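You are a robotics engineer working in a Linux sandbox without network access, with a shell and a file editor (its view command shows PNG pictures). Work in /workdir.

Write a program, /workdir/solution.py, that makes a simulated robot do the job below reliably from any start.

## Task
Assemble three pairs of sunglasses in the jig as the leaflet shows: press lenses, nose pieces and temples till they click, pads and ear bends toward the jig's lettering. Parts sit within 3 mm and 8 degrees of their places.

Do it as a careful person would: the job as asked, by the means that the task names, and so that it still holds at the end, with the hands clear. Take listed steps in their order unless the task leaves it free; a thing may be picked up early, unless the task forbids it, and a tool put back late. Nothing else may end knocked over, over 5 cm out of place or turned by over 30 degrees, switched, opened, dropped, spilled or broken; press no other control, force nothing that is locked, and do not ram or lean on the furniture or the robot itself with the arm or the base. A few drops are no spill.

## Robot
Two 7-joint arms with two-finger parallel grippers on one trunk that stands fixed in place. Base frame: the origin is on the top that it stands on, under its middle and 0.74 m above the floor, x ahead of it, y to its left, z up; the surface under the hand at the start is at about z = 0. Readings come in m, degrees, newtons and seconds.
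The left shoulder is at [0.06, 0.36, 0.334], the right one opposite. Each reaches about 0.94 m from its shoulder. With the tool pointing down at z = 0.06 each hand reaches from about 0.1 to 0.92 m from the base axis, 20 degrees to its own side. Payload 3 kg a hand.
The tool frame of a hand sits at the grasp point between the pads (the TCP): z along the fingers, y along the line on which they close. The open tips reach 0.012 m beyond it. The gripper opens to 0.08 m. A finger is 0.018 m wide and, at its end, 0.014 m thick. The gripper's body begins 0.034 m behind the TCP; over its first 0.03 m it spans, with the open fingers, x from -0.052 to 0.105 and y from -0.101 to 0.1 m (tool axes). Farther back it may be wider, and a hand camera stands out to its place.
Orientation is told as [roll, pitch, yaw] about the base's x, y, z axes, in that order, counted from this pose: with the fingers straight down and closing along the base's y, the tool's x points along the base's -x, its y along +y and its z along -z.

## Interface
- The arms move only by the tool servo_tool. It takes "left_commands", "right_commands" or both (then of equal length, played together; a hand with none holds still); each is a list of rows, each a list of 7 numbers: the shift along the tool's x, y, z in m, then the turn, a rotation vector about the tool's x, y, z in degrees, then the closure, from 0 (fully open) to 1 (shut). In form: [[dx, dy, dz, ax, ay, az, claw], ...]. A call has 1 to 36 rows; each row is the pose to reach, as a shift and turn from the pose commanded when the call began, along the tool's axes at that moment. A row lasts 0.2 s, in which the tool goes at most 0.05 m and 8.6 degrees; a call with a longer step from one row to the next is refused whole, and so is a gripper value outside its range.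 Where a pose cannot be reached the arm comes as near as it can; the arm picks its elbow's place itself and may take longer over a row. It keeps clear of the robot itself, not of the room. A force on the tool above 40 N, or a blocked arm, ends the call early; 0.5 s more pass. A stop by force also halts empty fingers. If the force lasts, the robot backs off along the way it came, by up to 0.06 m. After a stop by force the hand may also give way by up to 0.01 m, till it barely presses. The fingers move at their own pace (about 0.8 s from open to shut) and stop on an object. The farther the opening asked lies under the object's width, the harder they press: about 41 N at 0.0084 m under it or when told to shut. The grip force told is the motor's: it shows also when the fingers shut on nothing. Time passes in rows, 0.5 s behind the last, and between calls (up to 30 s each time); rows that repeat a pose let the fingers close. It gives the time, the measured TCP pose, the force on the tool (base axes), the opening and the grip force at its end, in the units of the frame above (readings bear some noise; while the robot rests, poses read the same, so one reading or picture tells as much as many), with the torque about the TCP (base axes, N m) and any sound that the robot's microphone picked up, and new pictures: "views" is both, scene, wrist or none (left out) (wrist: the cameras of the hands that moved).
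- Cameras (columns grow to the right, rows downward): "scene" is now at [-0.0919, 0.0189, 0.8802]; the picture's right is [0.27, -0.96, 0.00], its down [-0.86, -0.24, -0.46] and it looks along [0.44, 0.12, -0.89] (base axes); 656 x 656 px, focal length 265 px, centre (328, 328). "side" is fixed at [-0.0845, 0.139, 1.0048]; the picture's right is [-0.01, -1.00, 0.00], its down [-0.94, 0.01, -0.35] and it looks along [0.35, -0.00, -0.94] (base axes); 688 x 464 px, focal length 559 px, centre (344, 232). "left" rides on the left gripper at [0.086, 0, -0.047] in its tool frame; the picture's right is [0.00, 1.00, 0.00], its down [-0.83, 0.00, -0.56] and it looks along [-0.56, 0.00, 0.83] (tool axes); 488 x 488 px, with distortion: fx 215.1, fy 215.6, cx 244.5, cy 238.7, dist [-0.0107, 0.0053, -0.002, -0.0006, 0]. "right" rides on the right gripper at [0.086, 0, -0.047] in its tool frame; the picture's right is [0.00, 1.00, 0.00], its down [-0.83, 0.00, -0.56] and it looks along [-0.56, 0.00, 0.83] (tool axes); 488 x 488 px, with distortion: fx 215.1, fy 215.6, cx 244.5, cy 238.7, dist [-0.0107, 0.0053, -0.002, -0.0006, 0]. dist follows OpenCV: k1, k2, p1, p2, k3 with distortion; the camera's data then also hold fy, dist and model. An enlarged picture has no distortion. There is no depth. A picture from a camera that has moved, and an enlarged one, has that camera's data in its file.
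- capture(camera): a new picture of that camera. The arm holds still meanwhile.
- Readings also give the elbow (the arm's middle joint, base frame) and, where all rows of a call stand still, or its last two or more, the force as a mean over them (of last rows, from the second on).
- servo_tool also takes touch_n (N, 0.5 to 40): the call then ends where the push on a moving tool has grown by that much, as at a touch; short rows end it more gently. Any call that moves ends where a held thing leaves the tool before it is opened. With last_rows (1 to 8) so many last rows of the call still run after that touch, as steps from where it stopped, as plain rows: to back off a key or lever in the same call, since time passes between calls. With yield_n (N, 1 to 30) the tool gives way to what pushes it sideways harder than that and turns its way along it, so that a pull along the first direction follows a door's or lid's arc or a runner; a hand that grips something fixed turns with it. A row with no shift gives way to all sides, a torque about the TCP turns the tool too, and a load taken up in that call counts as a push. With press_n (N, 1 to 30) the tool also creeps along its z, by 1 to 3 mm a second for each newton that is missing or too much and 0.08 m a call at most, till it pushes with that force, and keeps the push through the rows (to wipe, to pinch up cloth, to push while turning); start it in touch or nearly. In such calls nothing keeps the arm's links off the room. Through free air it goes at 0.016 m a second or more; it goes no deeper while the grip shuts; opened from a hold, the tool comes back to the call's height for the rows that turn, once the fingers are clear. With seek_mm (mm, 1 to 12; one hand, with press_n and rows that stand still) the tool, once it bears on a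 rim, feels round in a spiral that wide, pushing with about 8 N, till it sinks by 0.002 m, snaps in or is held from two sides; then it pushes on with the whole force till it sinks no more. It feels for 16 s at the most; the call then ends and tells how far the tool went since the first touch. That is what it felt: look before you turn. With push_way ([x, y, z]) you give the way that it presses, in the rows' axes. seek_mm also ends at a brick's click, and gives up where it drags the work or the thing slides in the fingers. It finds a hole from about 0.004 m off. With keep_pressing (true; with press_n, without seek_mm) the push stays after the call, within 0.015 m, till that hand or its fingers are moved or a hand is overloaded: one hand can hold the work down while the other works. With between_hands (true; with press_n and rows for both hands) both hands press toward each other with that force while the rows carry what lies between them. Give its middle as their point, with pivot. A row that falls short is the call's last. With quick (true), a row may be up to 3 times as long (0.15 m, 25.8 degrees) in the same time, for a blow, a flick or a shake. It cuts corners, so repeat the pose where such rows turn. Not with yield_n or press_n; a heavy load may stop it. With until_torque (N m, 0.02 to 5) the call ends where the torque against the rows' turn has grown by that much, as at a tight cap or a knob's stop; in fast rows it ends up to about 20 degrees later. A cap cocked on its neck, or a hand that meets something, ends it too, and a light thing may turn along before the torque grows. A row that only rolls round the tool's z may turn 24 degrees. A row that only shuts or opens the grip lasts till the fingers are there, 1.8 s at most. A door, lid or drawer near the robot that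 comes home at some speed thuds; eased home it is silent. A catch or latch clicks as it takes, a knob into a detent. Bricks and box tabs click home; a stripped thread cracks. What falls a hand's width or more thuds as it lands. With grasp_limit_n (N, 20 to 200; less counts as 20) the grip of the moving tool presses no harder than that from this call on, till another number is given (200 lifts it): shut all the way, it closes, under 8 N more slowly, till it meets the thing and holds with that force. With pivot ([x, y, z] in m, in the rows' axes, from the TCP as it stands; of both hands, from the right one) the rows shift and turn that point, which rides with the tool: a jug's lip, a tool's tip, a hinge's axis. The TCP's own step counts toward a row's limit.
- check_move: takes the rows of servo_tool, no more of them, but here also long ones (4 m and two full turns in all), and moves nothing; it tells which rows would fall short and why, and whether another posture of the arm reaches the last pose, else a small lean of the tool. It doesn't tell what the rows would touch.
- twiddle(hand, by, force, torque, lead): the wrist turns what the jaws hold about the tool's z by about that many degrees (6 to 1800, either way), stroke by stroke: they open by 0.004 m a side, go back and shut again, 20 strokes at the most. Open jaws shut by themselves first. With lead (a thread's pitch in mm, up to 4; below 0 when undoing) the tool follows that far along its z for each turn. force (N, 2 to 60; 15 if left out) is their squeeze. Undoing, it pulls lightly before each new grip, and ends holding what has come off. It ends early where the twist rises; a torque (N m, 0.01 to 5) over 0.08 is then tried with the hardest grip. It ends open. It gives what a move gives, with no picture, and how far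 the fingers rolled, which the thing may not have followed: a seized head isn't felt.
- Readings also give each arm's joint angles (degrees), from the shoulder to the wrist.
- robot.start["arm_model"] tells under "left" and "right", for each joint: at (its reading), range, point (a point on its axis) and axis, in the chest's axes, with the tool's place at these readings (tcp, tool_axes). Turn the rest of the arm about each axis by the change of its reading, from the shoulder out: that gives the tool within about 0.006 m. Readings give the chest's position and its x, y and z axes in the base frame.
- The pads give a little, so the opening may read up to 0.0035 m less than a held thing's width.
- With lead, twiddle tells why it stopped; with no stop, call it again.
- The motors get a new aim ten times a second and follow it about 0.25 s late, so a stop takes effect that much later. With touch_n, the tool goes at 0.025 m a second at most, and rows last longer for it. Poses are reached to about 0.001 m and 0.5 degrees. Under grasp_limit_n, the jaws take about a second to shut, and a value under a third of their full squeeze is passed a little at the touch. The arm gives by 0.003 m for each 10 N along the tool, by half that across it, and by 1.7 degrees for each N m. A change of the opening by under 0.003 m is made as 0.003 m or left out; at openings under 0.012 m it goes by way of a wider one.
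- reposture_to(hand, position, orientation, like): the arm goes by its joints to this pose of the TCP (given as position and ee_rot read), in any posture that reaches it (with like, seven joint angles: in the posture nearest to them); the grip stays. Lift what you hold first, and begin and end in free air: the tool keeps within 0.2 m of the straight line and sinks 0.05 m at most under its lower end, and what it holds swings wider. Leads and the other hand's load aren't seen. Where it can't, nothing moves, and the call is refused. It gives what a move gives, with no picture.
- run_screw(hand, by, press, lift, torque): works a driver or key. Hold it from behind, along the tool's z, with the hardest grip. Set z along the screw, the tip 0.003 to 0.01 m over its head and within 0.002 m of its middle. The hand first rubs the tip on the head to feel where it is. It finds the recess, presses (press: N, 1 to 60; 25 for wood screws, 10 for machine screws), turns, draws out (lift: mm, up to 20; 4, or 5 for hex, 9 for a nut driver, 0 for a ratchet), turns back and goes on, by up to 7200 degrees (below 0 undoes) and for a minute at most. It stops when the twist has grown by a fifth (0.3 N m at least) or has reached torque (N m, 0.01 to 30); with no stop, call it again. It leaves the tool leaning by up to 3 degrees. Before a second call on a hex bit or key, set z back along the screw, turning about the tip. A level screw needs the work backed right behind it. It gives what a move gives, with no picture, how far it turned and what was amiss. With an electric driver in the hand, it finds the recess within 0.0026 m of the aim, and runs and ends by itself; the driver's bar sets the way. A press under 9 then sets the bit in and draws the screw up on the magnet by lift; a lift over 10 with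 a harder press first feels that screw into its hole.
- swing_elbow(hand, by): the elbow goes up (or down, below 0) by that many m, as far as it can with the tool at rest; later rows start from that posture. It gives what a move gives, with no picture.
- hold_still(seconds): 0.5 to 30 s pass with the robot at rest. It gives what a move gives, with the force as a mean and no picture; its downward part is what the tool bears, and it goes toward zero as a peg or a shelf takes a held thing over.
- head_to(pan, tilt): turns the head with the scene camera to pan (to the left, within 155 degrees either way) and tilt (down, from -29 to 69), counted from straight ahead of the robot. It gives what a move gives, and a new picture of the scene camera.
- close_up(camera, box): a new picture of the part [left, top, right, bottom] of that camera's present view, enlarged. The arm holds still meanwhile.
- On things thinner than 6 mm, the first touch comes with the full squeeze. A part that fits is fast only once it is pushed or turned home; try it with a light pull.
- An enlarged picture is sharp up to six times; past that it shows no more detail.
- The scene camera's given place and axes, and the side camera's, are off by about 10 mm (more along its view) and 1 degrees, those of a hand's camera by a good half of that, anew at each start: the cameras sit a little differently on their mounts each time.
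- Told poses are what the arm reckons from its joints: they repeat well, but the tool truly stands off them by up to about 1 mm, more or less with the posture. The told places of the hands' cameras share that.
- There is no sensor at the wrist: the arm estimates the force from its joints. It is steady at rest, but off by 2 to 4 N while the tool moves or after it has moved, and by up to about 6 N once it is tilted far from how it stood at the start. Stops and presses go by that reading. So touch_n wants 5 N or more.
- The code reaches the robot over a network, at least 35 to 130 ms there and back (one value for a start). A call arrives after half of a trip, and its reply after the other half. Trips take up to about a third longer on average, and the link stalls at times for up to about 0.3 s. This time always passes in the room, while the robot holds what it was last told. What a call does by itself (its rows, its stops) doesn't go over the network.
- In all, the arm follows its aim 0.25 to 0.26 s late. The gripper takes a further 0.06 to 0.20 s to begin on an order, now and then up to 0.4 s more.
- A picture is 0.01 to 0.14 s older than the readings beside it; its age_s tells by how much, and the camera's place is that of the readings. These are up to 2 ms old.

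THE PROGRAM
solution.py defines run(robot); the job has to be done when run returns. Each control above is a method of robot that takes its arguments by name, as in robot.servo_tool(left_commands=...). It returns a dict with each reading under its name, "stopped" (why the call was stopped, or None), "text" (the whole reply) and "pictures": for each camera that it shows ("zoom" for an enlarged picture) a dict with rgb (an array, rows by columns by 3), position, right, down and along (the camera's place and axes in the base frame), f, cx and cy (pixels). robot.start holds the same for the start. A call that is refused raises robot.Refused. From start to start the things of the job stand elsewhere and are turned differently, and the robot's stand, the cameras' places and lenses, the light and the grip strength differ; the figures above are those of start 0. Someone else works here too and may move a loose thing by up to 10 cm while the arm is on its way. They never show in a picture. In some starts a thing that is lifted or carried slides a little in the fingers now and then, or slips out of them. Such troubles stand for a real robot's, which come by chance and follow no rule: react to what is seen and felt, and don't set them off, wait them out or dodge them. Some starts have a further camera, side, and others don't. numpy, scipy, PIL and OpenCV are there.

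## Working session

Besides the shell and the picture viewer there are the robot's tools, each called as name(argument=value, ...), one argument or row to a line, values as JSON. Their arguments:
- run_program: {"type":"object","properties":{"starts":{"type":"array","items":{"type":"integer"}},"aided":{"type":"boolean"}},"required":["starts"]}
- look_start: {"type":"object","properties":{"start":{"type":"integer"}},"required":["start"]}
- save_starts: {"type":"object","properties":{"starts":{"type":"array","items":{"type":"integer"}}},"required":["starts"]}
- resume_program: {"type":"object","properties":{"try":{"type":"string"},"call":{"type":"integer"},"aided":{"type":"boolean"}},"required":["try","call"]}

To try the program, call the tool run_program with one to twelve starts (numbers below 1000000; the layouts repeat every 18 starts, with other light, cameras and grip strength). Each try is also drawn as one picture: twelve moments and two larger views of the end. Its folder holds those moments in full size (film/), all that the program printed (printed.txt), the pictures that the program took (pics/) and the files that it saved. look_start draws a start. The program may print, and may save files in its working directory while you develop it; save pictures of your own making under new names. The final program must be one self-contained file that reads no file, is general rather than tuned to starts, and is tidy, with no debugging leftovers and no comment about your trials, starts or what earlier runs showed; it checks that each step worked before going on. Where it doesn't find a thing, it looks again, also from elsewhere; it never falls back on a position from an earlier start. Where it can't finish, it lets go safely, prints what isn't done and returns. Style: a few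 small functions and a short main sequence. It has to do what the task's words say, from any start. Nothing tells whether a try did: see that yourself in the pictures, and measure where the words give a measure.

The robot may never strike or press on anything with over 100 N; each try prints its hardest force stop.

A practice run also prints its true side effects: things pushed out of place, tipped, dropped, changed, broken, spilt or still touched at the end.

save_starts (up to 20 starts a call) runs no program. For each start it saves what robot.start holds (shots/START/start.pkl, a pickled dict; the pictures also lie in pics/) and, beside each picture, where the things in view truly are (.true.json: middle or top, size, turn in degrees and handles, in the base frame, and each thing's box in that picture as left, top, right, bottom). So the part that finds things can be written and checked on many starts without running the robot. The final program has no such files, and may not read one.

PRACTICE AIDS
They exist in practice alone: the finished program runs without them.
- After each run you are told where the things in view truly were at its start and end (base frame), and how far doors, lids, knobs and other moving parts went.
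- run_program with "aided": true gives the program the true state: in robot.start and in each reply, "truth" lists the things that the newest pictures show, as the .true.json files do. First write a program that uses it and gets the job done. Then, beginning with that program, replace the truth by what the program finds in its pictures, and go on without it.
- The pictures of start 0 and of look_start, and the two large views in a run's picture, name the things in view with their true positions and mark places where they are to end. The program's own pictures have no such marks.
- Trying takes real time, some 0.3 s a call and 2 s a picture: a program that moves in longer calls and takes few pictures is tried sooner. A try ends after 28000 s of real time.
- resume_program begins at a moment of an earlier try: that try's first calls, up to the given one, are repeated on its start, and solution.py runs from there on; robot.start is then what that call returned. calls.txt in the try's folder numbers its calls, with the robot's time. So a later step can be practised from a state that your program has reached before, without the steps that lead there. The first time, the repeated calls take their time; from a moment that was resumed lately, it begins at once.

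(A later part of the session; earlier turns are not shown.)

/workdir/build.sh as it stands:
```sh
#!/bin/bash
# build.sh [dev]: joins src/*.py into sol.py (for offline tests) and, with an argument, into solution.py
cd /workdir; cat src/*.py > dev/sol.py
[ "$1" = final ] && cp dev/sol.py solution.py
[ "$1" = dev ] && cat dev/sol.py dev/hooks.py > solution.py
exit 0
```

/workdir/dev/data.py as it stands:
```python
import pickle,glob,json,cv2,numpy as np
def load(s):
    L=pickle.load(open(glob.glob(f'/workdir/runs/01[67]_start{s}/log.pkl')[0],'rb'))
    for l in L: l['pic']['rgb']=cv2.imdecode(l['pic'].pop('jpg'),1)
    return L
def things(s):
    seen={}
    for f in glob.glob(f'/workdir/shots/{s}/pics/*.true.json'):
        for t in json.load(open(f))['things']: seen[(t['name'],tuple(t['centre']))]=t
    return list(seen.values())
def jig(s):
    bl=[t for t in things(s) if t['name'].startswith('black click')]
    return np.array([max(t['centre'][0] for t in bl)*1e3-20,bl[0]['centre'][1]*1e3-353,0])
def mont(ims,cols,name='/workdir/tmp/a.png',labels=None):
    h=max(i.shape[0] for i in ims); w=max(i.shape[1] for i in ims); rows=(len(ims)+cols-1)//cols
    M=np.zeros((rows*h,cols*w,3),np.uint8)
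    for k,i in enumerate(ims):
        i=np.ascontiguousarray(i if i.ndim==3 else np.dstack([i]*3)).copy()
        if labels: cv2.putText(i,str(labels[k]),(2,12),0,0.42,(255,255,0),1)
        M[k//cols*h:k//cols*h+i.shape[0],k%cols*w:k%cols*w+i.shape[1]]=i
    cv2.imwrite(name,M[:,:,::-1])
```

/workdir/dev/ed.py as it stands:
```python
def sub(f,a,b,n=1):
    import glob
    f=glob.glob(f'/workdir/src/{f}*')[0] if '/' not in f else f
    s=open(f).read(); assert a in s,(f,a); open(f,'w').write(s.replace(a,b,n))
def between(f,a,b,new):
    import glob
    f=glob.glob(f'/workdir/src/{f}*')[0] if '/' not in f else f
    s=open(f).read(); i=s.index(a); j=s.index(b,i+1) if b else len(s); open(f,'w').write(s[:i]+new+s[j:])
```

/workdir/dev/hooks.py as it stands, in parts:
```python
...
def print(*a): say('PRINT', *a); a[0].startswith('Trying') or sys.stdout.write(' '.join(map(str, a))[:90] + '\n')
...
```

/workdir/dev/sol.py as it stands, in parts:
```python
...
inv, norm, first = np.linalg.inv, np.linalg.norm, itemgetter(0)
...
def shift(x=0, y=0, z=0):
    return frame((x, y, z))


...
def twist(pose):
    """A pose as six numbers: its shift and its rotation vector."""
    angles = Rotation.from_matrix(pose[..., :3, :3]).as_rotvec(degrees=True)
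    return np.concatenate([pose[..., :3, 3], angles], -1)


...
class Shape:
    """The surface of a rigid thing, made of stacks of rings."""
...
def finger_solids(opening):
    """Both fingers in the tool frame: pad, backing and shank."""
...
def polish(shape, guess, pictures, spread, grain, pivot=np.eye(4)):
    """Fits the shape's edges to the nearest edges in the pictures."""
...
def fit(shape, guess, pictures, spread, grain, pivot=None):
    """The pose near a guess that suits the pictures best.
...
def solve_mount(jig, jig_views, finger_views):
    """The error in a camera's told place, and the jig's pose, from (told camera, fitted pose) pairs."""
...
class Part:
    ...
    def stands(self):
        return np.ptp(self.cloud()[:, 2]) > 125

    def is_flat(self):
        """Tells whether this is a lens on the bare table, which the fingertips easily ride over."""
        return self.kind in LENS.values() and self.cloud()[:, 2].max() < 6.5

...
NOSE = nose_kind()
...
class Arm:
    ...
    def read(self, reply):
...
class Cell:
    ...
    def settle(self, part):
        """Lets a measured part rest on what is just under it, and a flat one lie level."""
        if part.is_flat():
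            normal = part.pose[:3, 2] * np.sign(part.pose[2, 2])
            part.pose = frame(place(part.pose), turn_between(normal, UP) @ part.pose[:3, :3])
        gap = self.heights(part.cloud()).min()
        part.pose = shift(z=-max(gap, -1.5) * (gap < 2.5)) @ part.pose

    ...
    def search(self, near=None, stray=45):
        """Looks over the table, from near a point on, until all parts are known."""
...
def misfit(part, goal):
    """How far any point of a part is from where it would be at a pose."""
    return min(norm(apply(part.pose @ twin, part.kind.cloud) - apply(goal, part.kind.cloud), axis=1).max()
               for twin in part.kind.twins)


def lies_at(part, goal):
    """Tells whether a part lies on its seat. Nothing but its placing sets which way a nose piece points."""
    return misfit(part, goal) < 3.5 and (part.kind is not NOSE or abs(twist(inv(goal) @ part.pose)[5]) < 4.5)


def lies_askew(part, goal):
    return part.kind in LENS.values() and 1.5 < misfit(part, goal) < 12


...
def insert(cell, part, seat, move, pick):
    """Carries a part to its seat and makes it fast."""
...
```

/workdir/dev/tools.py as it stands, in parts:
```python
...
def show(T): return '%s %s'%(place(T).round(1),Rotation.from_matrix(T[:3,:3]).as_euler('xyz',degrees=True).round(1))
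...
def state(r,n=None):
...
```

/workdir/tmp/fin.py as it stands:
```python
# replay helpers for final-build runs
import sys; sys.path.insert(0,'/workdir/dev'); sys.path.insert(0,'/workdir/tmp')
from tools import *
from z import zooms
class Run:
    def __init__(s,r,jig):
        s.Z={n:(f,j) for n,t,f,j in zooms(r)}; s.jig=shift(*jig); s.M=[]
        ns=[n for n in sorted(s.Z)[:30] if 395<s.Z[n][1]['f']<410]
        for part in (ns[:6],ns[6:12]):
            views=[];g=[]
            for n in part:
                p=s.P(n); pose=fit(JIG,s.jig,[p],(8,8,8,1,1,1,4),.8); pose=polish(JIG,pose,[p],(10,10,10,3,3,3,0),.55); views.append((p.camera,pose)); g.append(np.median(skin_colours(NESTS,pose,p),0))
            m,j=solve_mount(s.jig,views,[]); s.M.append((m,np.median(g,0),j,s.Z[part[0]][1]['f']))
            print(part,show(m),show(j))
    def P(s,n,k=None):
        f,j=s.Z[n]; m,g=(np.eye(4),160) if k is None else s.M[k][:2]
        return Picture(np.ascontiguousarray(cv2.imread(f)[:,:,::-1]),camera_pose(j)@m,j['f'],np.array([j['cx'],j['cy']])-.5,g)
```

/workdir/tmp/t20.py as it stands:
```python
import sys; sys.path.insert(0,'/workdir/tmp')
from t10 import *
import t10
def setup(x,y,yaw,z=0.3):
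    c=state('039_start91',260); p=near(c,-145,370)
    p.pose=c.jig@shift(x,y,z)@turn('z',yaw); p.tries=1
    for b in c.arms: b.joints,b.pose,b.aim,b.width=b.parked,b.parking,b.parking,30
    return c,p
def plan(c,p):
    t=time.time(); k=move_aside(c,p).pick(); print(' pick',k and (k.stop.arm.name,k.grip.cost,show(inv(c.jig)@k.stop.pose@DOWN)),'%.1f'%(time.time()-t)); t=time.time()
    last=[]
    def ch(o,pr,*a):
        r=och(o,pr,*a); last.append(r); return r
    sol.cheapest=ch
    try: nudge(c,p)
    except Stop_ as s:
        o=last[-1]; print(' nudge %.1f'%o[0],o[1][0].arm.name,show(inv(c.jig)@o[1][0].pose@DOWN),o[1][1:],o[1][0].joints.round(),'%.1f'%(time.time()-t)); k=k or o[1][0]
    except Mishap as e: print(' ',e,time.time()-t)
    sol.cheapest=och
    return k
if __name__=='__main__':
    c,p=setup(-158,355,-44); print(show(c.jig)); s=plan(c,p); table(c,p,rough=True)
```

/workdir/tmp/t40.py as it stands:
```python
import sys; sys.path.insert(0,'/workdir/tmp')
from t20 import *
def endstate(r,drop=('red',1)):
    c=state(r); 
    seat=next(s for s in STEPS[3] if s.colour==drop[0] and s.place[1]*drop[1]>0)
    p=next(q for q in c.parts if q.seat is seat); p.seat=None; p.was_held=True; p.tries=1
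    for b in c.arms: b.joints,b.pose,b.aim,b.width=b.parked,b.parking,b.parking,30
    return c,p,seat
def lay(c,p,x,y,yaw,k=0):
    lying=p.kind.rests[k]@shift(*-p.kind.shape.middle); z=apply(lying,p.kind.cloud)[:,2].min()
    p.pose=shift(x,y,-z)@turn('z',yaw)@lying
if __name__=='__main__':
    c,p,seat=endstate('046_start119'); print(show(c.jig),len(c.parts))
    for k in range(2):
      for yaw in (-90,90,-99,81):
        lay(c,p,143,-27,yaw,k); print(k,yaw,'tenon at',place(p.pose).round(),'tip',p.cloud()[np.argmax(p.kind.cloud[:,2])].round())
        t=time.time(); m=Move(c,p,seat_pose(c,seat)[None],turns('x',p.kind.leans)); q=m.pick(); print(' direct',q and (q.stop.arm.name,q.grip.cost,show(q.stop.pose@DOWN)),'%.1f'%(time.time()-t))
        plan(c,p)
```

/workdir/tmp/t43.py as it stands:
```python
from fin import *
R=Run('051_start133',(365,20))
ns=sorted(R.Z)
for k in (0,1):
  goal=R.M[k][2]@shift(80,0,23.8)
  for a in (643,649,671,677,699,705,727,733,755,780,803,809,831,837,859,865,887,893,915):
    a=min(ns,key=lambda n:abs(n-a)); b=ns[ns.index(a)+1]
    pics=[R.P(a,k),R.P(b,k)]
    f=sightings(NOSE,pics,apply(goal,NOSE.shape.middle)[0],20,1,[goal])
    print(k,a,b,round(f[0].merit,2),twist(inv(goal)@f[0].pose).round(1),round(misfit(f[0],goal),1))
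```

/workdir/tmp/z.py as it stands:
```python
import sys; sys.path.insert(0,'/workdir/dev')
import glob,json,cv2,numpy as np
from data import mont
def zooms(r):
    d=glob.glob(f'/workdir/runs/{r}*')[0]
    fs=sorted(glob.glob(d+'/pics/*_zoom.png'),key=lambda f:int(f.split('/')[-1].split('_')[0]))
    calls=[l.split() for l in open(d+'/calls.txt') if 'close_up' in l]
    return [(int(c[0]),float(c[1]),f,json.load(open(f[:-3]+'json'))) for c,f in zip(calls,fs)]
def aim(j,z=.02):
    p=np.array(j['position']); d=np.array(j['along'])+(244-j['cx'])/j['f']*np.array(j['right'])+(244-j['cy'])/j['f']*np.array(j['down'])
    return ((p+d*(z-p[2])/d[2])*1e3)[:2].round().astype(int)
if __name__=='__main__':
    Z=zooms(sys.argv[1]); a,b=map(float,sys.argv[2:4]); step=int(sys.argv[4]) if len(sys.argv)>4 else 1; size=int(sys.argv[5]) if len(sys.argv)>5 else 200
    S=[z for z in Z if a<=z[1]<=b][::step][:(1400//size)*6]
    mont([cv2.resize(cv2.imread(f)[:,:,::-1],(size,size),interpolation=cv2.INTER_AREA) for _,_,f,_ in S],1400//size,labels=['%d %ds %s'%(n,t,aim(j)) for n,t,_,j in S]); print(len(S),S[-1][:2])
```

```bash
cd /workdir && python - <<'E'
s=open('tmp/fin.py').read()
s=s.replace("""            m,j=solve_mount(s.jig,views,[]); s.M""","""            mount,j=solve_mount(s.jig,views,[])
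            n=min(k for k in s.Z if k>part[-1]); picture=s.P(n); fingers=Shape(*finger_solids(30)); picture.camera=CAM
            pose=fit(fingers,picture.camera@inv(picture.camera@mount),[picture],(1,1,1,1,1,1,0),.2)
            pose=polish(fingers,pose,[picture],(5,5,5,2,2,2,0),.15)
            m,j=solve_mount(s.jig,views,[(picture.camera,pose)]); s.M""")
s=s.replace("class Run:","CAM=state('046_start119').arms[0].camera\nclass Run:")
open('tmp/fin.py','w').write(s)
E
cd tmp && sed -i 's/for k in (0,1):/for k in (0,):/' t43.py && python t43.py
```

```text
[18, 21, 24, 26, 28, 31] [-2.1  0.4  7. ] [ 0.2 -0.3 -0.1] [365.2  20.9   0.7] [ 0.   0.  -0.2]
[39, 42, 45, 47, 49, 52] [ 0.3 -4.8  2. ] [-0.5 -0.4  0.7] [365.2  20.1  -0.2] [0.  0.  0.1]
0 643 646 0.49 [-0.2  0.4  2.5  0.5  0.1 -1. ] 2.7
0 649 651 0.51 [ 0.2 -0.   2.1  0.8  0.6 -0.9] 2.5
0 671 674 0.5 [ 0.5  0.2  2.6  0.8  0.  -1.2] 2.9
0 677 679 0.46 [ 1.  -0.4  2.3  0.8  0.9 -1.2] 3.0
0 699 702 0.49 [ 0.4 -0.   2.3  0.7  0.2 -2.5] 2.7
0 705 707 0.46 [ 1.  -0.4  2.1  0.8  1.2 -2.3] 2.9
0 727 730 0.5 [ 0.6  0.1  2.3  0.5  0.4 -1.5] 2.7
0 733 735 0.47 [ 1.1 -0.3  2.2  0.8  0.8 -1.4] 2.9
0 755 758 0.49 [ 0.3  0.   2.3  0.8  0.2 -4.8] 3.0
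0 780 783 0.49 [ 0.2 -0.   2.3  0.6 -0.3 -4.7] 2.8
0 803 806 0.5 [ 0.7  0.5  2.   0.6 -0.2 -2. ] 2.5
0 809 811 0.51 [ 1.   0.2  2.4  0.6  0.3 -1.8] 2.9
0 831 834 0.51 [ 0.5  0.7  2.5  0.8  0.  -3.3] 3.2
0 837 839 0.5 [ 1.   0.3  1.9  0.8  0.6 -3.2] 3.0
0 859 862 0.5 [ 0.5  0.3  2.3  0.7  0.1 -3.6] 3.0
0 865 867 0.42 [ 1.  -0.1  1.8  0.9  0.6 -3.8] 2.9
0 887 890 0.49 [-0.1  0.9  2.   0.9  0.3 -5.2] 3.3
0 893 895 0.44 [ 0.4  0.7  2.2  0.7  0.4 -5.5] 3.5
0 915 918 0.49 [0.2 0.3 1.8 0.6 0.3 0.2] 2.0
```

```bash
cd /workdir && cat dev/hooks.py | head -150; grep -h -B6 "nose piece does not lie" runs/04[56]_*/log.txt runs/050_*/log.txt | cut -c1-200 | head -80
```

```text
# ================================================================ DEV HOOKS
import os, pickle, time, traceback, sys
np.set_printoptions(suppress=True, linewidth=200, precision=1)
_G = dict(n=0, t=0, pic=0, truth=None, quiet=0, cell=None)
def say(*a):
    with open('log.txt', 'a') as f: f.write('%4d %5.0f %4.0f ' % (_G['n'], _G['t'], time.process_time()) + ' '.join(str(x) for x in a) + '\n')
def _show(T): return '%s%s' % (place(T).round(1), Rotation.from_matrix(T[:3, :3]).as_euler('xyz', degrees=True).round(1))
def _rel(T):
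    c = _G['cell']; return _show(T if c is None or c.jig is None else inv(c.jig) @ T)
class _Proxy:
    def __init__(s, r): s.r, s.start, s.Refused = r, r.start, r.Refused
    def __getattr__(s, name):
        def call(**kw):
            try: r = getattr(s.r, name)(**kw)
            except s.r.Refused as e:
                _G['n'] += 1; say('   REFUSED', name, str(e)[:200], {k: np.round(v, 3) for k, v in kw.items() if k in ('position', 'like')}); raise
            _G['n'] += 1; _G['t'] = r.get('t', _G['t'])
            if _G['t'] > 3800: raise RuntimeError('dev time cap')
            if r.get('truth') is not None: _G['truth'] = r['truth']
            if name != 'close_up':
                h = kw.get('hand') or ('left' if 'left_commands' in kw else 'right')
                extra = [l for l in r['text'].split('\n') if l and not l.startswith(('left_', 'right_', 't:', 'chest', 'head', 'truth', 'left joints', 'right joints', 'stopped in', 'stops so'))]
                say('   .', name[:5], h[0], {k: v for k, v in kw.items() if k.endswith('_n') or k.endswith('_mm')} or '', np.array(r[h + '_position']) * 1e3, np.array(r[h + '_ee_rot']).round().astype(int),
                    'F', np.array(r[h + '_contact_force']).round().astype(int), 'w%.1f' % (r[h + '_gripper_width'] * 1e3), 'q%s' % np.array(r[h + '_joint angles']).round().astype(int) if name[0] == 'r' else '',
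                    ' | '.join(extra)[:200], ('STOP ' + r['stopped'][-110:]) if r['stopped'] else '')
            return r
        return call
def _wrap(owner, name, after=None, before=None):
    f = getattr(owner, name) if owner else globals()[name]
    def g(*a, **k):
        if before: before(*a, **k)
        r = f(*a, **k)
        try: after and after(r, *a, **k)
        except Exception as e: say('HOOK ERROR', name, repr(e))
        return r
    setattr(owner, name, g) if owner else globals().__setitem__(name, g)
def _snapped(P, arm, *a, **k):
    _G['pic'] += 1; P.id = _G['pic']; os.makedirs('p', exist_ok=True)
    pickle.dump(dict(png=cv2.imencode('.jpg', P.image[:, :, ::-1], [1, 96])[1], camera=P.camera, focal=P.focal, centre=P.centre, grey=P.grey, tool=arm.pose, hand=arm.name,
                     blockers=[(s.triangles, T) for s, T in P.blockers], truth=_G['truth']), open('p/%d.pkl' % P.id, 'wb'))
    say('   pic', P.id, arm.name[0])
def _name(shape):
    return next((k.name for k in KINDS if k.shape is shape), 'JIG' if shape is JIG else 'STATION' if shape is STATION else 'SHEET' if shape is SHEET else 'fingers')
def _fitted(T, shape, guess, pictures, *a, **k):
    with open('fits.pkl', 'ab') as f: pickle.dump((_name(shape), [p.id for p in pictures], guess, T, a), f)
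    if not _G['quiet']: say('  fit', _name(shape), [p.id for p in pictures], _rel(T), 'd', twist(inv(guess) @ T), 'sup %.2f' % support(shape, T, pictures[0], .45))
def _true(part):
    key = part.kind.name.replace(' front', ' sunglass').replace(' temple', ' click')
    T = [t for t in _G['truth'] or [] if key in t['name']]
    if not T: return ''
    t = min(T, key=lambda t: norm(np.array(t['centre']) * 1e3 - part.middle()))
    return 'TRUE d%s tilt %s' % (part.middle() - np.array(t['centre']) * 1e3, t['tilt'])
def _hush(*a, **k): _G['quiet'] += 1
def _sighted(found, kind, pictures, *a, **k):
    _G['quiet'] -= 1
    with open('sight.pkl', 'ab') as f: pickle.dump((kind.name, [p.id for p in pictures], [(p.merit, p.pose) for p in found]), f)
    if found and (found[0].merit > .1 or len(pictures) > 1):
        say('  sight', kind.name, [p.id for p in pictures], ' '.join('%.2f' % p.merit for p in found), _rel(found[0].pose), _true(found[0]))
def _planned(k, move):
    say(' plan', move.kind.name, k and '%s cost %.1f open %d%s pick %s' % (k.stop.arm.name, k.grip.cost, k.grip.opening, ' rough' * k.grip.rough, _rel(k.stop.pose @ DOWN)))
def _state(cell, seat):
    say('WORK', seat.kind.name, seat.colour, seat.place)
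    os.makedirs('s', exist_ok=True)
    pickle.dump(dict(jig=cell.jig, leaflet=cell.leaflet, arm=cell.arm and cell.arm.name, arms=[(a.mount, a.grey, a.claw, a.aim, a.joints) for a in cell.arms], pic=_G['pic'], n=_G['n'],
                     parts=[(p.kind.name, p.pose, p.merit, p.seat and (p.seat.colour, p.seat.place), p.tries) for p in cell.parts], tumbled=[p.may_have_tumbled for p in cell.parts]), open('s/%d.pkl' % _G['n'], 'wb'))
_wrap(None, 'silhouette', lambda r, p, *a: setattr(r, 'id', p.id)); _wrap(Arm, 'snap', _snapped); _wrap(None, 'fit', _fitted); _wrap(None, 'sightings', _sighted, _hush); _wrap(Move, 'pick', _planned); _wrap(None, 'work_on', None, _state)
_wrap(Cell, '__init__', lambda r, c, *a: _G.update(cell=c))
_wrap(Cell, 'calibrate', lambda r, c, arm: say('CALIB', arm.name, twist(arm.mount).round(2).tolist(), _show(c.jig), arm.grey))
_wrap(Cell, 'read_rack', lambda r, c: say('RACK', [(p.kind.name[:3], round(float(p.merit), 2)) for p in c.parts]))
_wrap(Cell, 'search', lambda r, c, *a, **k: say('SEARCHED missing', [k.name for k in c.missing()]))
_wrap(None, 'measure_hold', lambda r, arm, *a: say(' HOLD', arm.held.kind.name, twist(inv(_G['g0']) @ arm.grip.pose)), lambda arm, *a: _G.update(g0=arm.grip.pose))
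_wrap(Arm, 'lower', lambda r, arm, goal: arm.held and say(' GAP', arm.held.kind.name, '%.1f' % (r - 2)))
_wrap(None, 'press_home', lambda r, c, part, *a: say(' PRESSED', part.kind.name, r))
_wrap(None, 'insert', lambda r, c, part, *a: say('DONE', part.kind.name, _rel(part.pose)))
_wrap(None, 'lies_at', lambda r, p, goal: misfit(p, goal) < 10 and say(' YAW', p.kind.name, r, twist(inv(goal) @ p.pose), '%.1f' % misfit(p, goal), [t['yaw'] for t in _G['truth'] or [] if norm(np.array(t['centre']) * 1e3 - p.middle()) < 8]))
_wrap(None, 'check_fronts', lambda r, c: say(' ASIDE', 'FRONTS', len(c.seated_fronts())))
_wrap(None, 'coax', None, lambda *a: say(' ASIDE', 'COAX'))
_wrap(None, 'nudge', None, lambda c, part: say(' ASIDE', 'NUDGE'))
_wrap(None, 'set_aside', None, lambda c, part: say(' ASIDE', part.kind.name))
_wrap(None, 'hand_over', lambda r, c, g: say(' PASSED', twist(inv(g.pose) @ c.arm.grip.pose), 'w', c.arm.width), lambda c, g: say(' ASIDE', 'RELAY'))
_wrap(None, 'bow', lambda r, *a: say('  bow', np.round(r, 2).tolist()))
_wrap(None, 'check_side', lambda r, c: say(' ASIDE', 'side %s' % ('flipped' if (inv(_G['g1']) @ c.arm.grip.pose)[2, 2] < 0 else 'same')), lambda c: _G.update(g1=c.arm.grip.pose))
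_wrap(None, 'set_on', None, lambda c, way, gap: say('  put', _rel(way.stop.pose @ DOWN), 'goal', _rel(way.goal)))
def print(*a): say('PRINT', *a); a[0].startswith('Trying') or sys.stdout.write(' '.join(map(str, a))[:90] + '\n')
def _modes(mode):
    """practice faults: flip = lenses put upside down, dropX = parts let fall while carried, tossX = the same from a steeply leaning hand"""
    R = np.random.default_rng(_G['start']); all_steps = list(STEPS); dropped = Counter()
    if mode[:4] == 'flip':
        STEPS[:] = [all_steps[0], all_steps[1][::2]]
        if mode == 'flipdrag':
            every = strokes; globals()['strokes'] = lambda c, p: (s for s in every(c, p) if s[3] or not p.is_flat())
        if mode == 'fliptilt':
            usual = approach_with; globals()['approach_with'] = lambda room, pose, kind, *a: None if _G.get('spoilt') == 2 and kind in LENS.values() and pose[2, 3] < 19 and not room.arm.held and angle(-pose[:3, 2], UP) < R.choice([8, 18, 28, 28]) else usual(room, pose, kind, *a)
        def spoil(cell, seats):
            for kind in LENS.values() if seats is all_steps[1] else []:
                try:
                    part = max(loose(cell, kind), key=lambda p: p.pose[2, 2]); say('WORK spoil', kind.name)
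                    measure(cell, part); m = move_aside(cell, part); down = m.goals[:, 2, 2] < 0
                    m = Move(cell, part, m.goals[down][:12], turns('y', [0]), m.costs[:1, down][:, :12]); m.may_pass = lambda: True
                    m.second_grips = None; gs = [g._replace(pose=kind.flips[1] @ g.pose) for g in kind.grips if g.cost < 1.2]
                    m.seconds = cache(lambda arm: sorted([(6 + c + w.grip.cost, w) for c, w in filter(None, [m.way(arm, g, arm.parked) for g in gs])], key=first))
                    if not (k := m.pick()): continue
                    take(cell, part, k); stop = deliver(m, 8); let_go(cell.arm, stop)
                    part.pose = shift(z=1) @ part.pose @ kind.flips[1]; part.may_have_tumbled = True; part.tries = -8; part.misses = 2 * (mode in ('flipshove', 'flipdrag'))
                except Mishap as e: say('PRINT spoil', e); recover(cell, e)
        _wrap(None, 'work_on', None, lambda cell, seat: seat.kind in LENS.values() and not _G.get('spoilt') and (_G.update(spoilt=1), spoil(cell, all_steps[1]), _G.update(spoilt=2)))
    if mode == 'fronts': STEPS[:] = all_steps[:1]
    if mode == 'lay':
        STEPS[:] = [all_steps[0], all_steps[3]]
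        def lay(r, cell):
            for _ in range(2):
                try: set_aside(cell, min([p for p in cell.parts if p.stands()], key=lambda p: p.pose[0, 3]))
                except Mishap as e: say('PRINT spoil', e); recover(cell, e)
        _wrap(Cell, 'prepare', lay)
    if mode[:5] == 'shove':
        STEPS[:] = all_steps[:3]
        def shove(cell):
            if len(open_steps(cell)) == 1 and not _G.get('spoilt'):
                _G['spoilt'] = 1
                for colour, off in eval(mode[5:]):
                    front = next(p for p in cell.parts if p.kind is FRONT[colour]); seat, goal = front.seat, front.pose; say('WORK spoil', colour)
                    try:
                        m = Move(cell, front, (goal @ shift(off[0], 0, 3) @ turn('z', off[1]))[None], turns('x', [0]))
                        take(cell, front, m.pick()); let_go(cell.arm, deliver(m, 9))
                    except Exception as e: say('PRINT spoil', repr(e))
                    front.pose = goal
        _wrap(None, 'check_fronts', None, shove)
    if mode == 'nose': STEPS[:] = [all_steps[0], all_steps[2]]
    if mode[:4] in ('drop', 'toss'):
        k = 'FLNT'.index(mode[4]); STEPS[:] = [all_steps[i] for i in sorted({0, k})]
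        def drop(cell, way, gap):
            arm = cell.arm; part = arm.held; stop = way.stop
            if gap < 8 and part.kind in [s.kind for s in all_steps[k]] and dropped[part.kind] < (3 if k == 2 else 1) and sum(dropped.values()) < 3:
                dropped[part.kind] += 1; blend = R.uniform(0, 1)
                joints = arm.joints + blend * (stop.joints - arm.joints); pose = arm.chain.forward(joints[None])[0][0]
                pose = shift(z=25) @ pose @ turn('y', R.uniform(-25, 25)); joints = arm.chain.solve(pose, joints[None])[0][0]
                if mode[:4] == 'toss':
                    tries = [frame(place(cell.jig) + (R.uniform(-190, -150), R.uniform(-80, 80), 95)) @ yaw @ turn('y', -80) @ DOWN for yaw in yaws(20)]
                    room = cell.room(arm); tries = [t for t in tries if room.around_hand(t[None])[0] > 10]
                    offer = cheapest([(0, (t, t, arm.joints)) for t in tries], room.posture)
                    if offer: pose, joints = offer[1].pose, offer[1].joints
                cell.go(Stop(arm, pose, pose, joints)); say('PRINT DROP', part.kind.name)
                arm.robot.servo_tool(**{arm.name + '_commands': [[0] * 6 + [max(0, 1 - (arm.width + 25) / 80)]] * 3}); arm.play([arm.aim] * 6)
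        _wrap(None, 'set_on', None, drop)
def _which(robot):
    """the start's number, by its saved first picture"""
    best = (9, 0)
    for n in dict(l.split() for l in open('/workdir/tmp/modes.txt')):
 597  1074  217    . repos l  [320.1  22.4 158.1] [0 0 0] F [ 1  1 -1] w0.0 q[ 51  -2   1 152   0  30  52]  
 598  1074  217    pic 134 l
 599  1075  217    . repos l  [411.6  21.1 137.6] [ 0 17  0] F [0 3 0] w0.0 q[ 39  14   2 130  14  50  31]  
 600  1075  217    pic 135 l
 600  1075  221   sight nose piece [134, 135] 0.47 0.47 0.46 0.46 0.46 0.46 0.46 0.46 0.46 0.46 0.46 0.45 0.45 0.45 0.31 0.28 0.23 0.21 0.21 0.20 0.19 0.18 0.15 0.14 0.13 0.08 [-63.5   2.   26.5][ 0.7
 600  1075  221  YAW nose piece False [ 0.5  2.   2.7  0.7 -0.   1.9] 3.6 []
 600  1075  221 PRINT Trying again: a nose piece does not lie on its seat.
```

```bash
cd /workdir && grep -h "YAW nose" runs/0[34]*/log.txt runs/050_*/log.txt | python -c "
import sys,re,numpy as np
R=[]
for l in sys.stdin:
    m=re.search(r'(True|False) \[([^\]]*)\] ([\d.]+)',l)
    if m: R.append([m[1]=='True',*map(float,m[2].split()),float(m[3])])
R=np.array(R); np.set_printoptions(suppress=True,precision=1,linewidth=150)
print(len(R)); T=R[R[:,0]>0]; print('true',len(T),'\n',np.percentile(T[:,1:],[0,5,50,95,100],axis=0)); print(R[R[:,0]==0][:,1:])
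"; grep -h "CALIB" runs/046*/log.txt | cut -c17-150
```

```text
176
true 170 
 [[-1.8 -1.8 -0.9 -1.9 -2.  -4.2  0.4]
 [-0.5 -1.3 -0.2 -0.4 -0.6 -2.4  0.8]
 [ 0.3  0.1  1.3  0.4  0.2 -0.1  1.9]
 [ 1.1  0.9  2.3  1.1  1.2  2.2  2.7]
 [ 1.9  1.2  3.   4.   2.8  3.8  3.3]]
[[ 1.   1.2  1.2 -0.6  0.4  5.3  2.5]
 [ 1.7  0.4  3.   0.   0.  -0.2  3.5]
 [ 0.8  0.8  0.7  1.   0.7  7.   2.4]
 [-0.4 -0.4  1.8 -0.5 -0.3  4.7  2.6]
 [ 1.1  0.6  4.2 -0.1  2.   3.7  5.2]
 [ 0.5  2.   2.7  0.7 -0.   1.9  3.6]]
CALIB left [8.13, -0.83, -15.49, -0.52, 0.34, -0.07] [364.9 -79.    0.2][0.  0.  0.1] [176.  166.8 151.5]
CALIB right [1.79, -1.26, 2.75, 0.57, 0.42, -0.19] [364.5 -80.5  -0.7][ 0.   0.  -0.1] [184.  174.  156.8]
CALIB left [1.0, -0.45, -3.38, 0.08, -0.59, -0.42] [315.3 269.9   0.3][ 0.   0.  -0.2] [194.  197.5 182.5]
CALIB right [6.89, 1.4, -7.79, 0.26, 0.08, 0.36] [315.4 269.7   0.1][ 0.   0.  -0.2] [117.5 113.2 101. ]
CALIB left [-2.06, -0.02, 9.11, 0.12, -0.28, 0.41] [364.9 -29.4  -0.1][ 0.   0.  -0.2] [153.5 148.8 132.2]
CALIB right [2.76, 4.93, -3.98, -0.26, 0.22, -0.03] [365.3 -29.4  -0.3][0.  0.  0.1] [153.5 147.2 132.8]
CALIB left [2.02, 0.94, 2.67, 0.43, -0.37, 0.17] [364.6 -80.1  -0.2][ 0.   0.  -0.2] [146.  149.5 146.8]
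CALIB right [-1.29, 4.26, 7.46, 0.22, -0.17, -0.44] [364.8 -79.8  -0.2][ 0.   0.  -0.1] [161.2 155.8 150. ]
CALIB left [4.18, -5.19, -2.93, -0.72, -0.68, -0.01] [364.5 219.8   0.3][ 0.   0.  -0.1] [171.2 163.8 154. ]
CALIB right [4.75, -3.76, -2.62, 0.28, 0.12, -0.92] [364.5 220.6  -0.1][0. 0. 0.] [144. 140. 131.]
CALIB left [0.35, 4.33, 10.51, -0.1, 0.03, -0.38] [364.7  19.2   0.3][ 0.  0. -0.] [181.8 175.  156.5]
CALIB right [-1.65, 1.29, 16.02, 0.12, -0.04, -0.25] [364.9  19.7   0.3][ 0.   0.  -0.1] [182.  173.  150.5]
CALIB left [-1.99, -2.15, -4.08, -0.12, -0.48, 0.1] [365.1 119.7   0.1][ 0.   0.  -0.1] [142.5 141.5 128. ]
CALIB right [1.03, -4.63, -4.42, -0.4, -0.26, 0.31] [364.8 120.6   0.3][ 0.   0.  -0.1] [117.5 123.8 117.5]
CALIB left [-3.34, -5.98, -2.63, -0.47, 0.41, -0.71] [364.4 -30.2   0.1][0. 0. 0.] [161.5 158.8 148.2]
CALIB right [3.76, 11.83, 3.81, -0.16, 0.34, 0.42] [364.8 -29.8   0.2][ 0.   0.  -0.1] [189.5 178.5 158. ]
CALIB left [3.48, -3.1, -0.51, -0.21, -0.4, 0.2] [365.3 -79.7  -0.4][ 0.  0. -0.] [161.2 153.  135.2]
CALIB right [1.28, 1.78, 9.27, 0.49, 0.32, -0.41] [365.1 -80.5  -0.2][0.  0.  0.1] [160.8 150.5 130.5]
CALIB left [-9.12, -1.09, 6.62, 0.25, 0.8, -0.18] [314.7 169.2   0.7][0.  0.  0.4] [142.8 135.2 116. ]
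CALIB right [-0.07, -4.67, 3.81, -0.24, -0.03, 0.4] [314.4 170.    0.6][ 0.   0.  -0.3] [130.8 125.8 111. ]
CALIB left [-2.18, 2.04, 7.03, -0.45, -0.14, 0.78] [365.   20.7  -0.4][ 0.   0.  -0.5] [159.2 151.5 134.8]
CALIB right [-7.64, 1.07, 2.17, -0.29, 0.47, 0.05] [365.4  19.6  -0.6][ 0.   0.  -0.2] [131.  126.2 110.8]
```

```bash
cd /workdir && python - <<'E'
import sys; sys.path.insert(0,'/workdir/dev')
from ed import *
sub('80','''    """Tells whether a part lies on its seat. Nothing but its placing sets which way a nose piece points."""
    return misfit(part, goal) < 3.5 and (part.kind is not NOSE or abs(twist(inv(goal) @ part.pose)[5]) < 4.5)
''','''    """Tells whether a part lies on its seat.

    A nose piece stands proud until it clicks, and nothing but its placing sets which way it points."""
    if part.kind is NOSE:
        return misfit(part, shift(z=1.5) @ goal) < 3.5 and abs(twist(inv(goal) @ part.pose)[5]) < 4.5
    return misfit(part, goal) < 3.5
''')
E
./build.sh; python - <<'E'
import sys; sys.path.insert(0,'/workdir/tmp')
from z import *
Z=zooms('051_start136')
print(len(Z),[(n,int(t),*aim(j).tolist()) for n,t,f,j in Z if 500<t<3000][::6])
E
```

```text
358 [(238, 500, 238, 265), (264, 566, 92, -12), (306, 647, 381, 266), (324, 680, 387, 266), (348, 723, 241, 314), (379, 794, 313, 123), (398, 822, 242, 492), (453, 932, 426, 57), (484, 993, 1179, -603), (501, 1015, 453, 283), (528, 1084, 309, 177), (592, 1198, 243, 42), (629, 1262, 246, 120), (675, 1365, 430, 280), (714, 1441, 423, -151), (738, 1480, 391, 272), (768, 1539, 225, -92), (799, 1598, 386, -112), (835, 1669, 1181, -606), (851, 1686, 146, 92), (890, 1761, 283, -10), (910, 1793, 388, 266), (941, 1856, 167, 56), (978, 1926, 425, -112), (1016, 2003, 226, -91), (1056, 2078, 1193, -602), (1068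, 2085, 1193, -605), (1092, 2123, 245, 266), (1123, 2187, 165, 90), (1166, 2267, 147, 47), (1202, 2334, 268, -107), (1240, 2417, 395, -98), (1267, 2470, 242, 272), (1298, 2531, 1190, -610), (1310, 2538, 1190, -610), (1344, 2605, 2776, -1862), (1372, 2652, 247, 301), (1411, 2722, 151, 51), (1467, 2838, 314, 272), (1484, 2861, 301, -93), (1532, 2960, 260, 275)]
```

View /workdir/runs/051_start136/film.png

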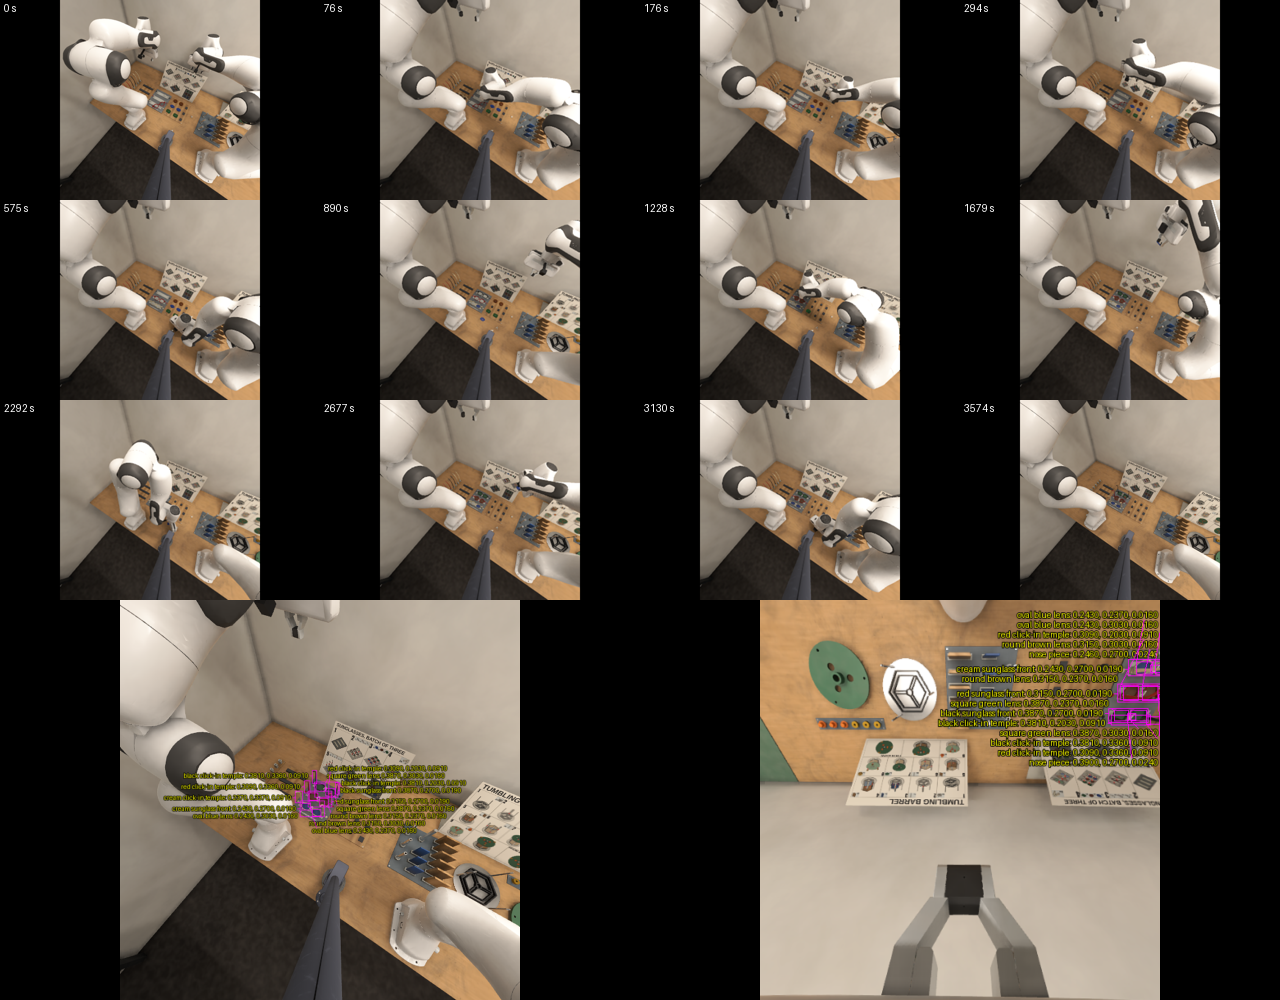

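```bash
cd /workdir && python tmp/z.py 051_start136 715 1720 2 140; cp tmp/a.png tmp/b.png; python tmp/z.py 051_start136 1720 2800 2 140
```

```text
48 (863, 1705.2)
55 (1443, 2784.1)
```

View /workdir/tmp/b.png

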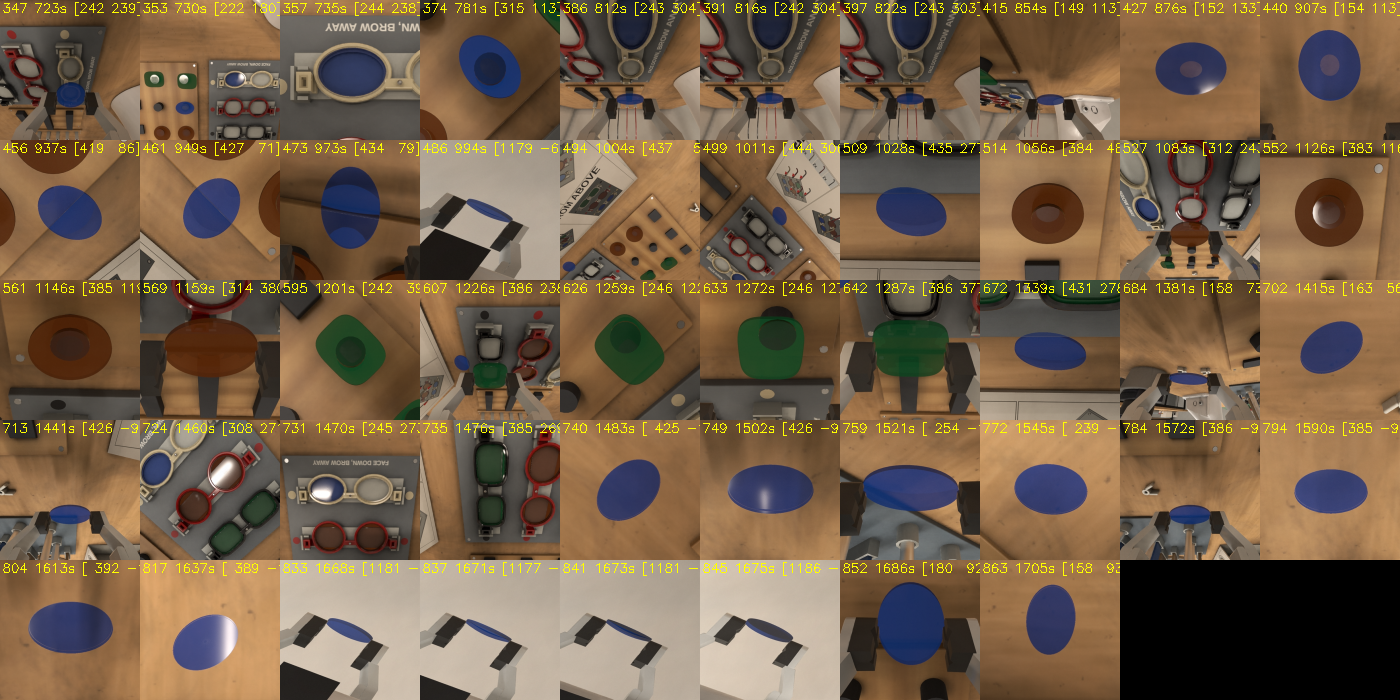

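View /workdir/tmp/a.png

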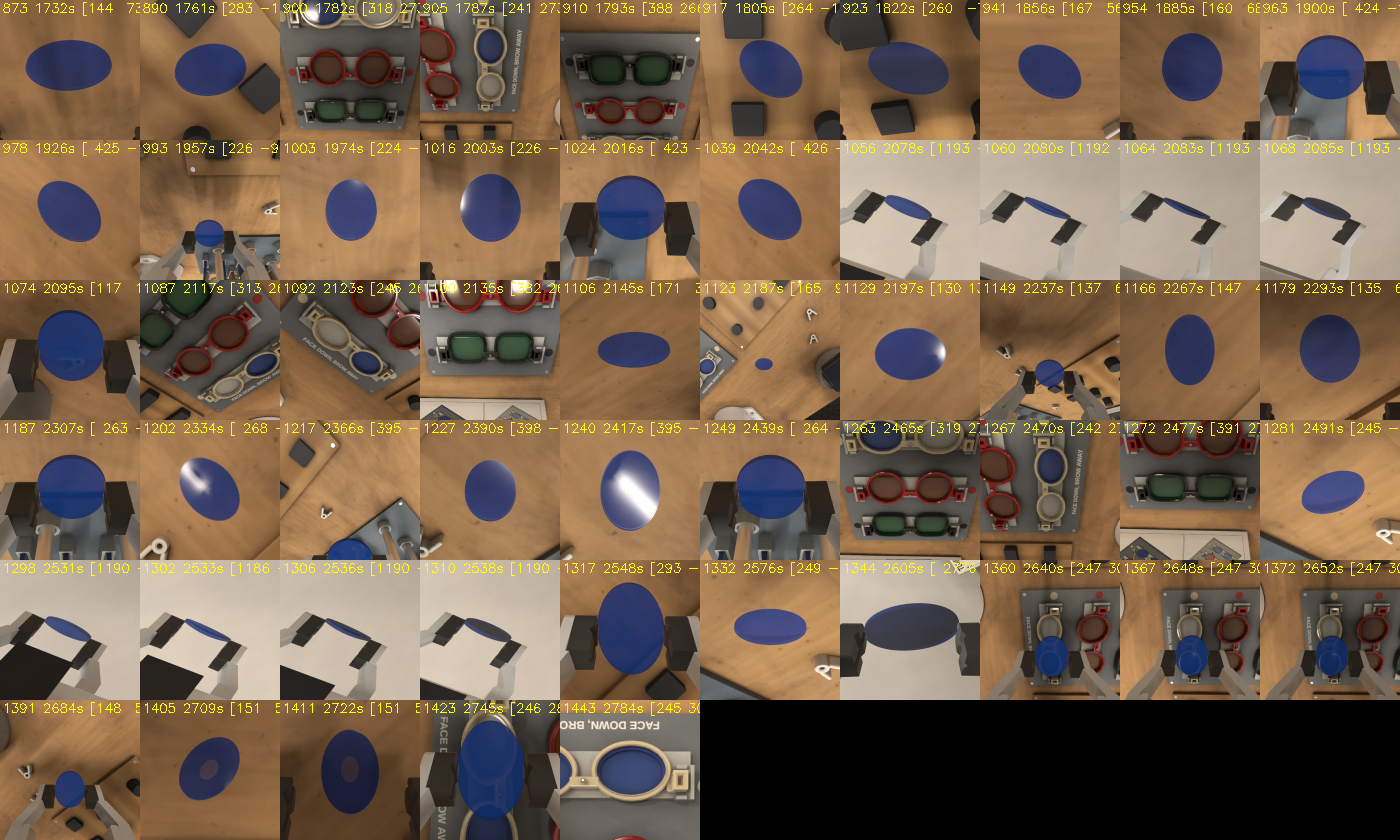

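```bash
cd /workdir && cat > tmp/t44.py <<'E'
import sys; sys.path.insert(0,'/workdir/tmp')
from t40 import *
c,p,seat=endstate('046_start119'); lay(c,p,143,-27,-99,0); print(show(p.pose),p.stands()); c.settle(p); print(show(p.pose),p.stands(),p.is_flat())
E
python tmp/t44.py; sed -n '150,200p' dev/hooks.py; printf "36 lay\n38 dropT\n40 tossT\n10 lay\n" > tmp/modes.txt; ./build.sh dev
```

```text
[205.8 -50.8   2.3] [ 90.   0. -99.] False
[205.8 -50.8   2.3] [ 90.   0. -99.] False False
    for n in dict(l.split() for l in open('/workdir/tmp/modes.txt')):
        S = pickle.load(open(f'/workdir/shots/{n}/start.pkl', 'rb'))
        best = min(best, (sum(np.abs(np.subtract(S['pictures'][c]['position'], robot.start['pictures'][c]['position'])).sum() for c in ('left', 'right', 'scene')), int(n)))
    return best[1] if best[0] < .001 else 0
_run = run
def run(robot):
    proxy = _Proxy(robot); _G['start'] = 0 if os.path.exists('/workdir/tmp/resume.txt') else _which(robot)
    _modes(dict(l.split() for l in open('/workdir/tmp/modes.txt')).get(str(_G['start']), ''))
    if os.path.exists('/workdir/tmp/resume.txt'):
        folder, n = open('/workdir/tmp/resume.txt').read().split()
        S = pickle.load(open(f'/workdir/runs/{folder}/s/{n}.pkl', 'rb')); first = pickle.load(open(f'/workdir/runs/{folder}/start.pkl', 'rb'))
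        _G.update(n=S['n'], pic=S['pic']); proxy.start = first
        def prepare(c):
            c.leaflet = S['leaflet']; c.set_jig(S['jig']); c.arm = next((a for a in c.arms if a.name == S['arm']), None)
            for a, (a.mount, a.grey, a.claw, a.aim, _) in zip(c.arms, S['arms']): a.read(robot.start)
            for name, pose, m, seat, tries in S['parts']:
                p = Part(next(k for k in KINDS if k.name == name), pose, m); p.tries = tries; p.may_have_tumbled = S.get('tumbled', [0] * 99)[len(c.parts)]; c.parts.append(p)
                p.seat = seat and next(s for step in STEPS for s in step if s.kind is p.kind and (s.colour, s.place[1]) == (seat[0], seat[1][1]))
        Cell.prepare = prepare
    else:
        pickle.dump(dict(robot.start), open('start.pkl', 'wb'))
    try: _run(proxy)
    except Exception:
        say(traceback.format_exc()); sys.stdout.write(traceback.format_exc()[-200:])
    say('END')
if os.path.exists('/workdir/tmp/steps.txt'): STEPS[:] = STEPS[:int(open('/workdir/tmp/steps.txt').read())]
```

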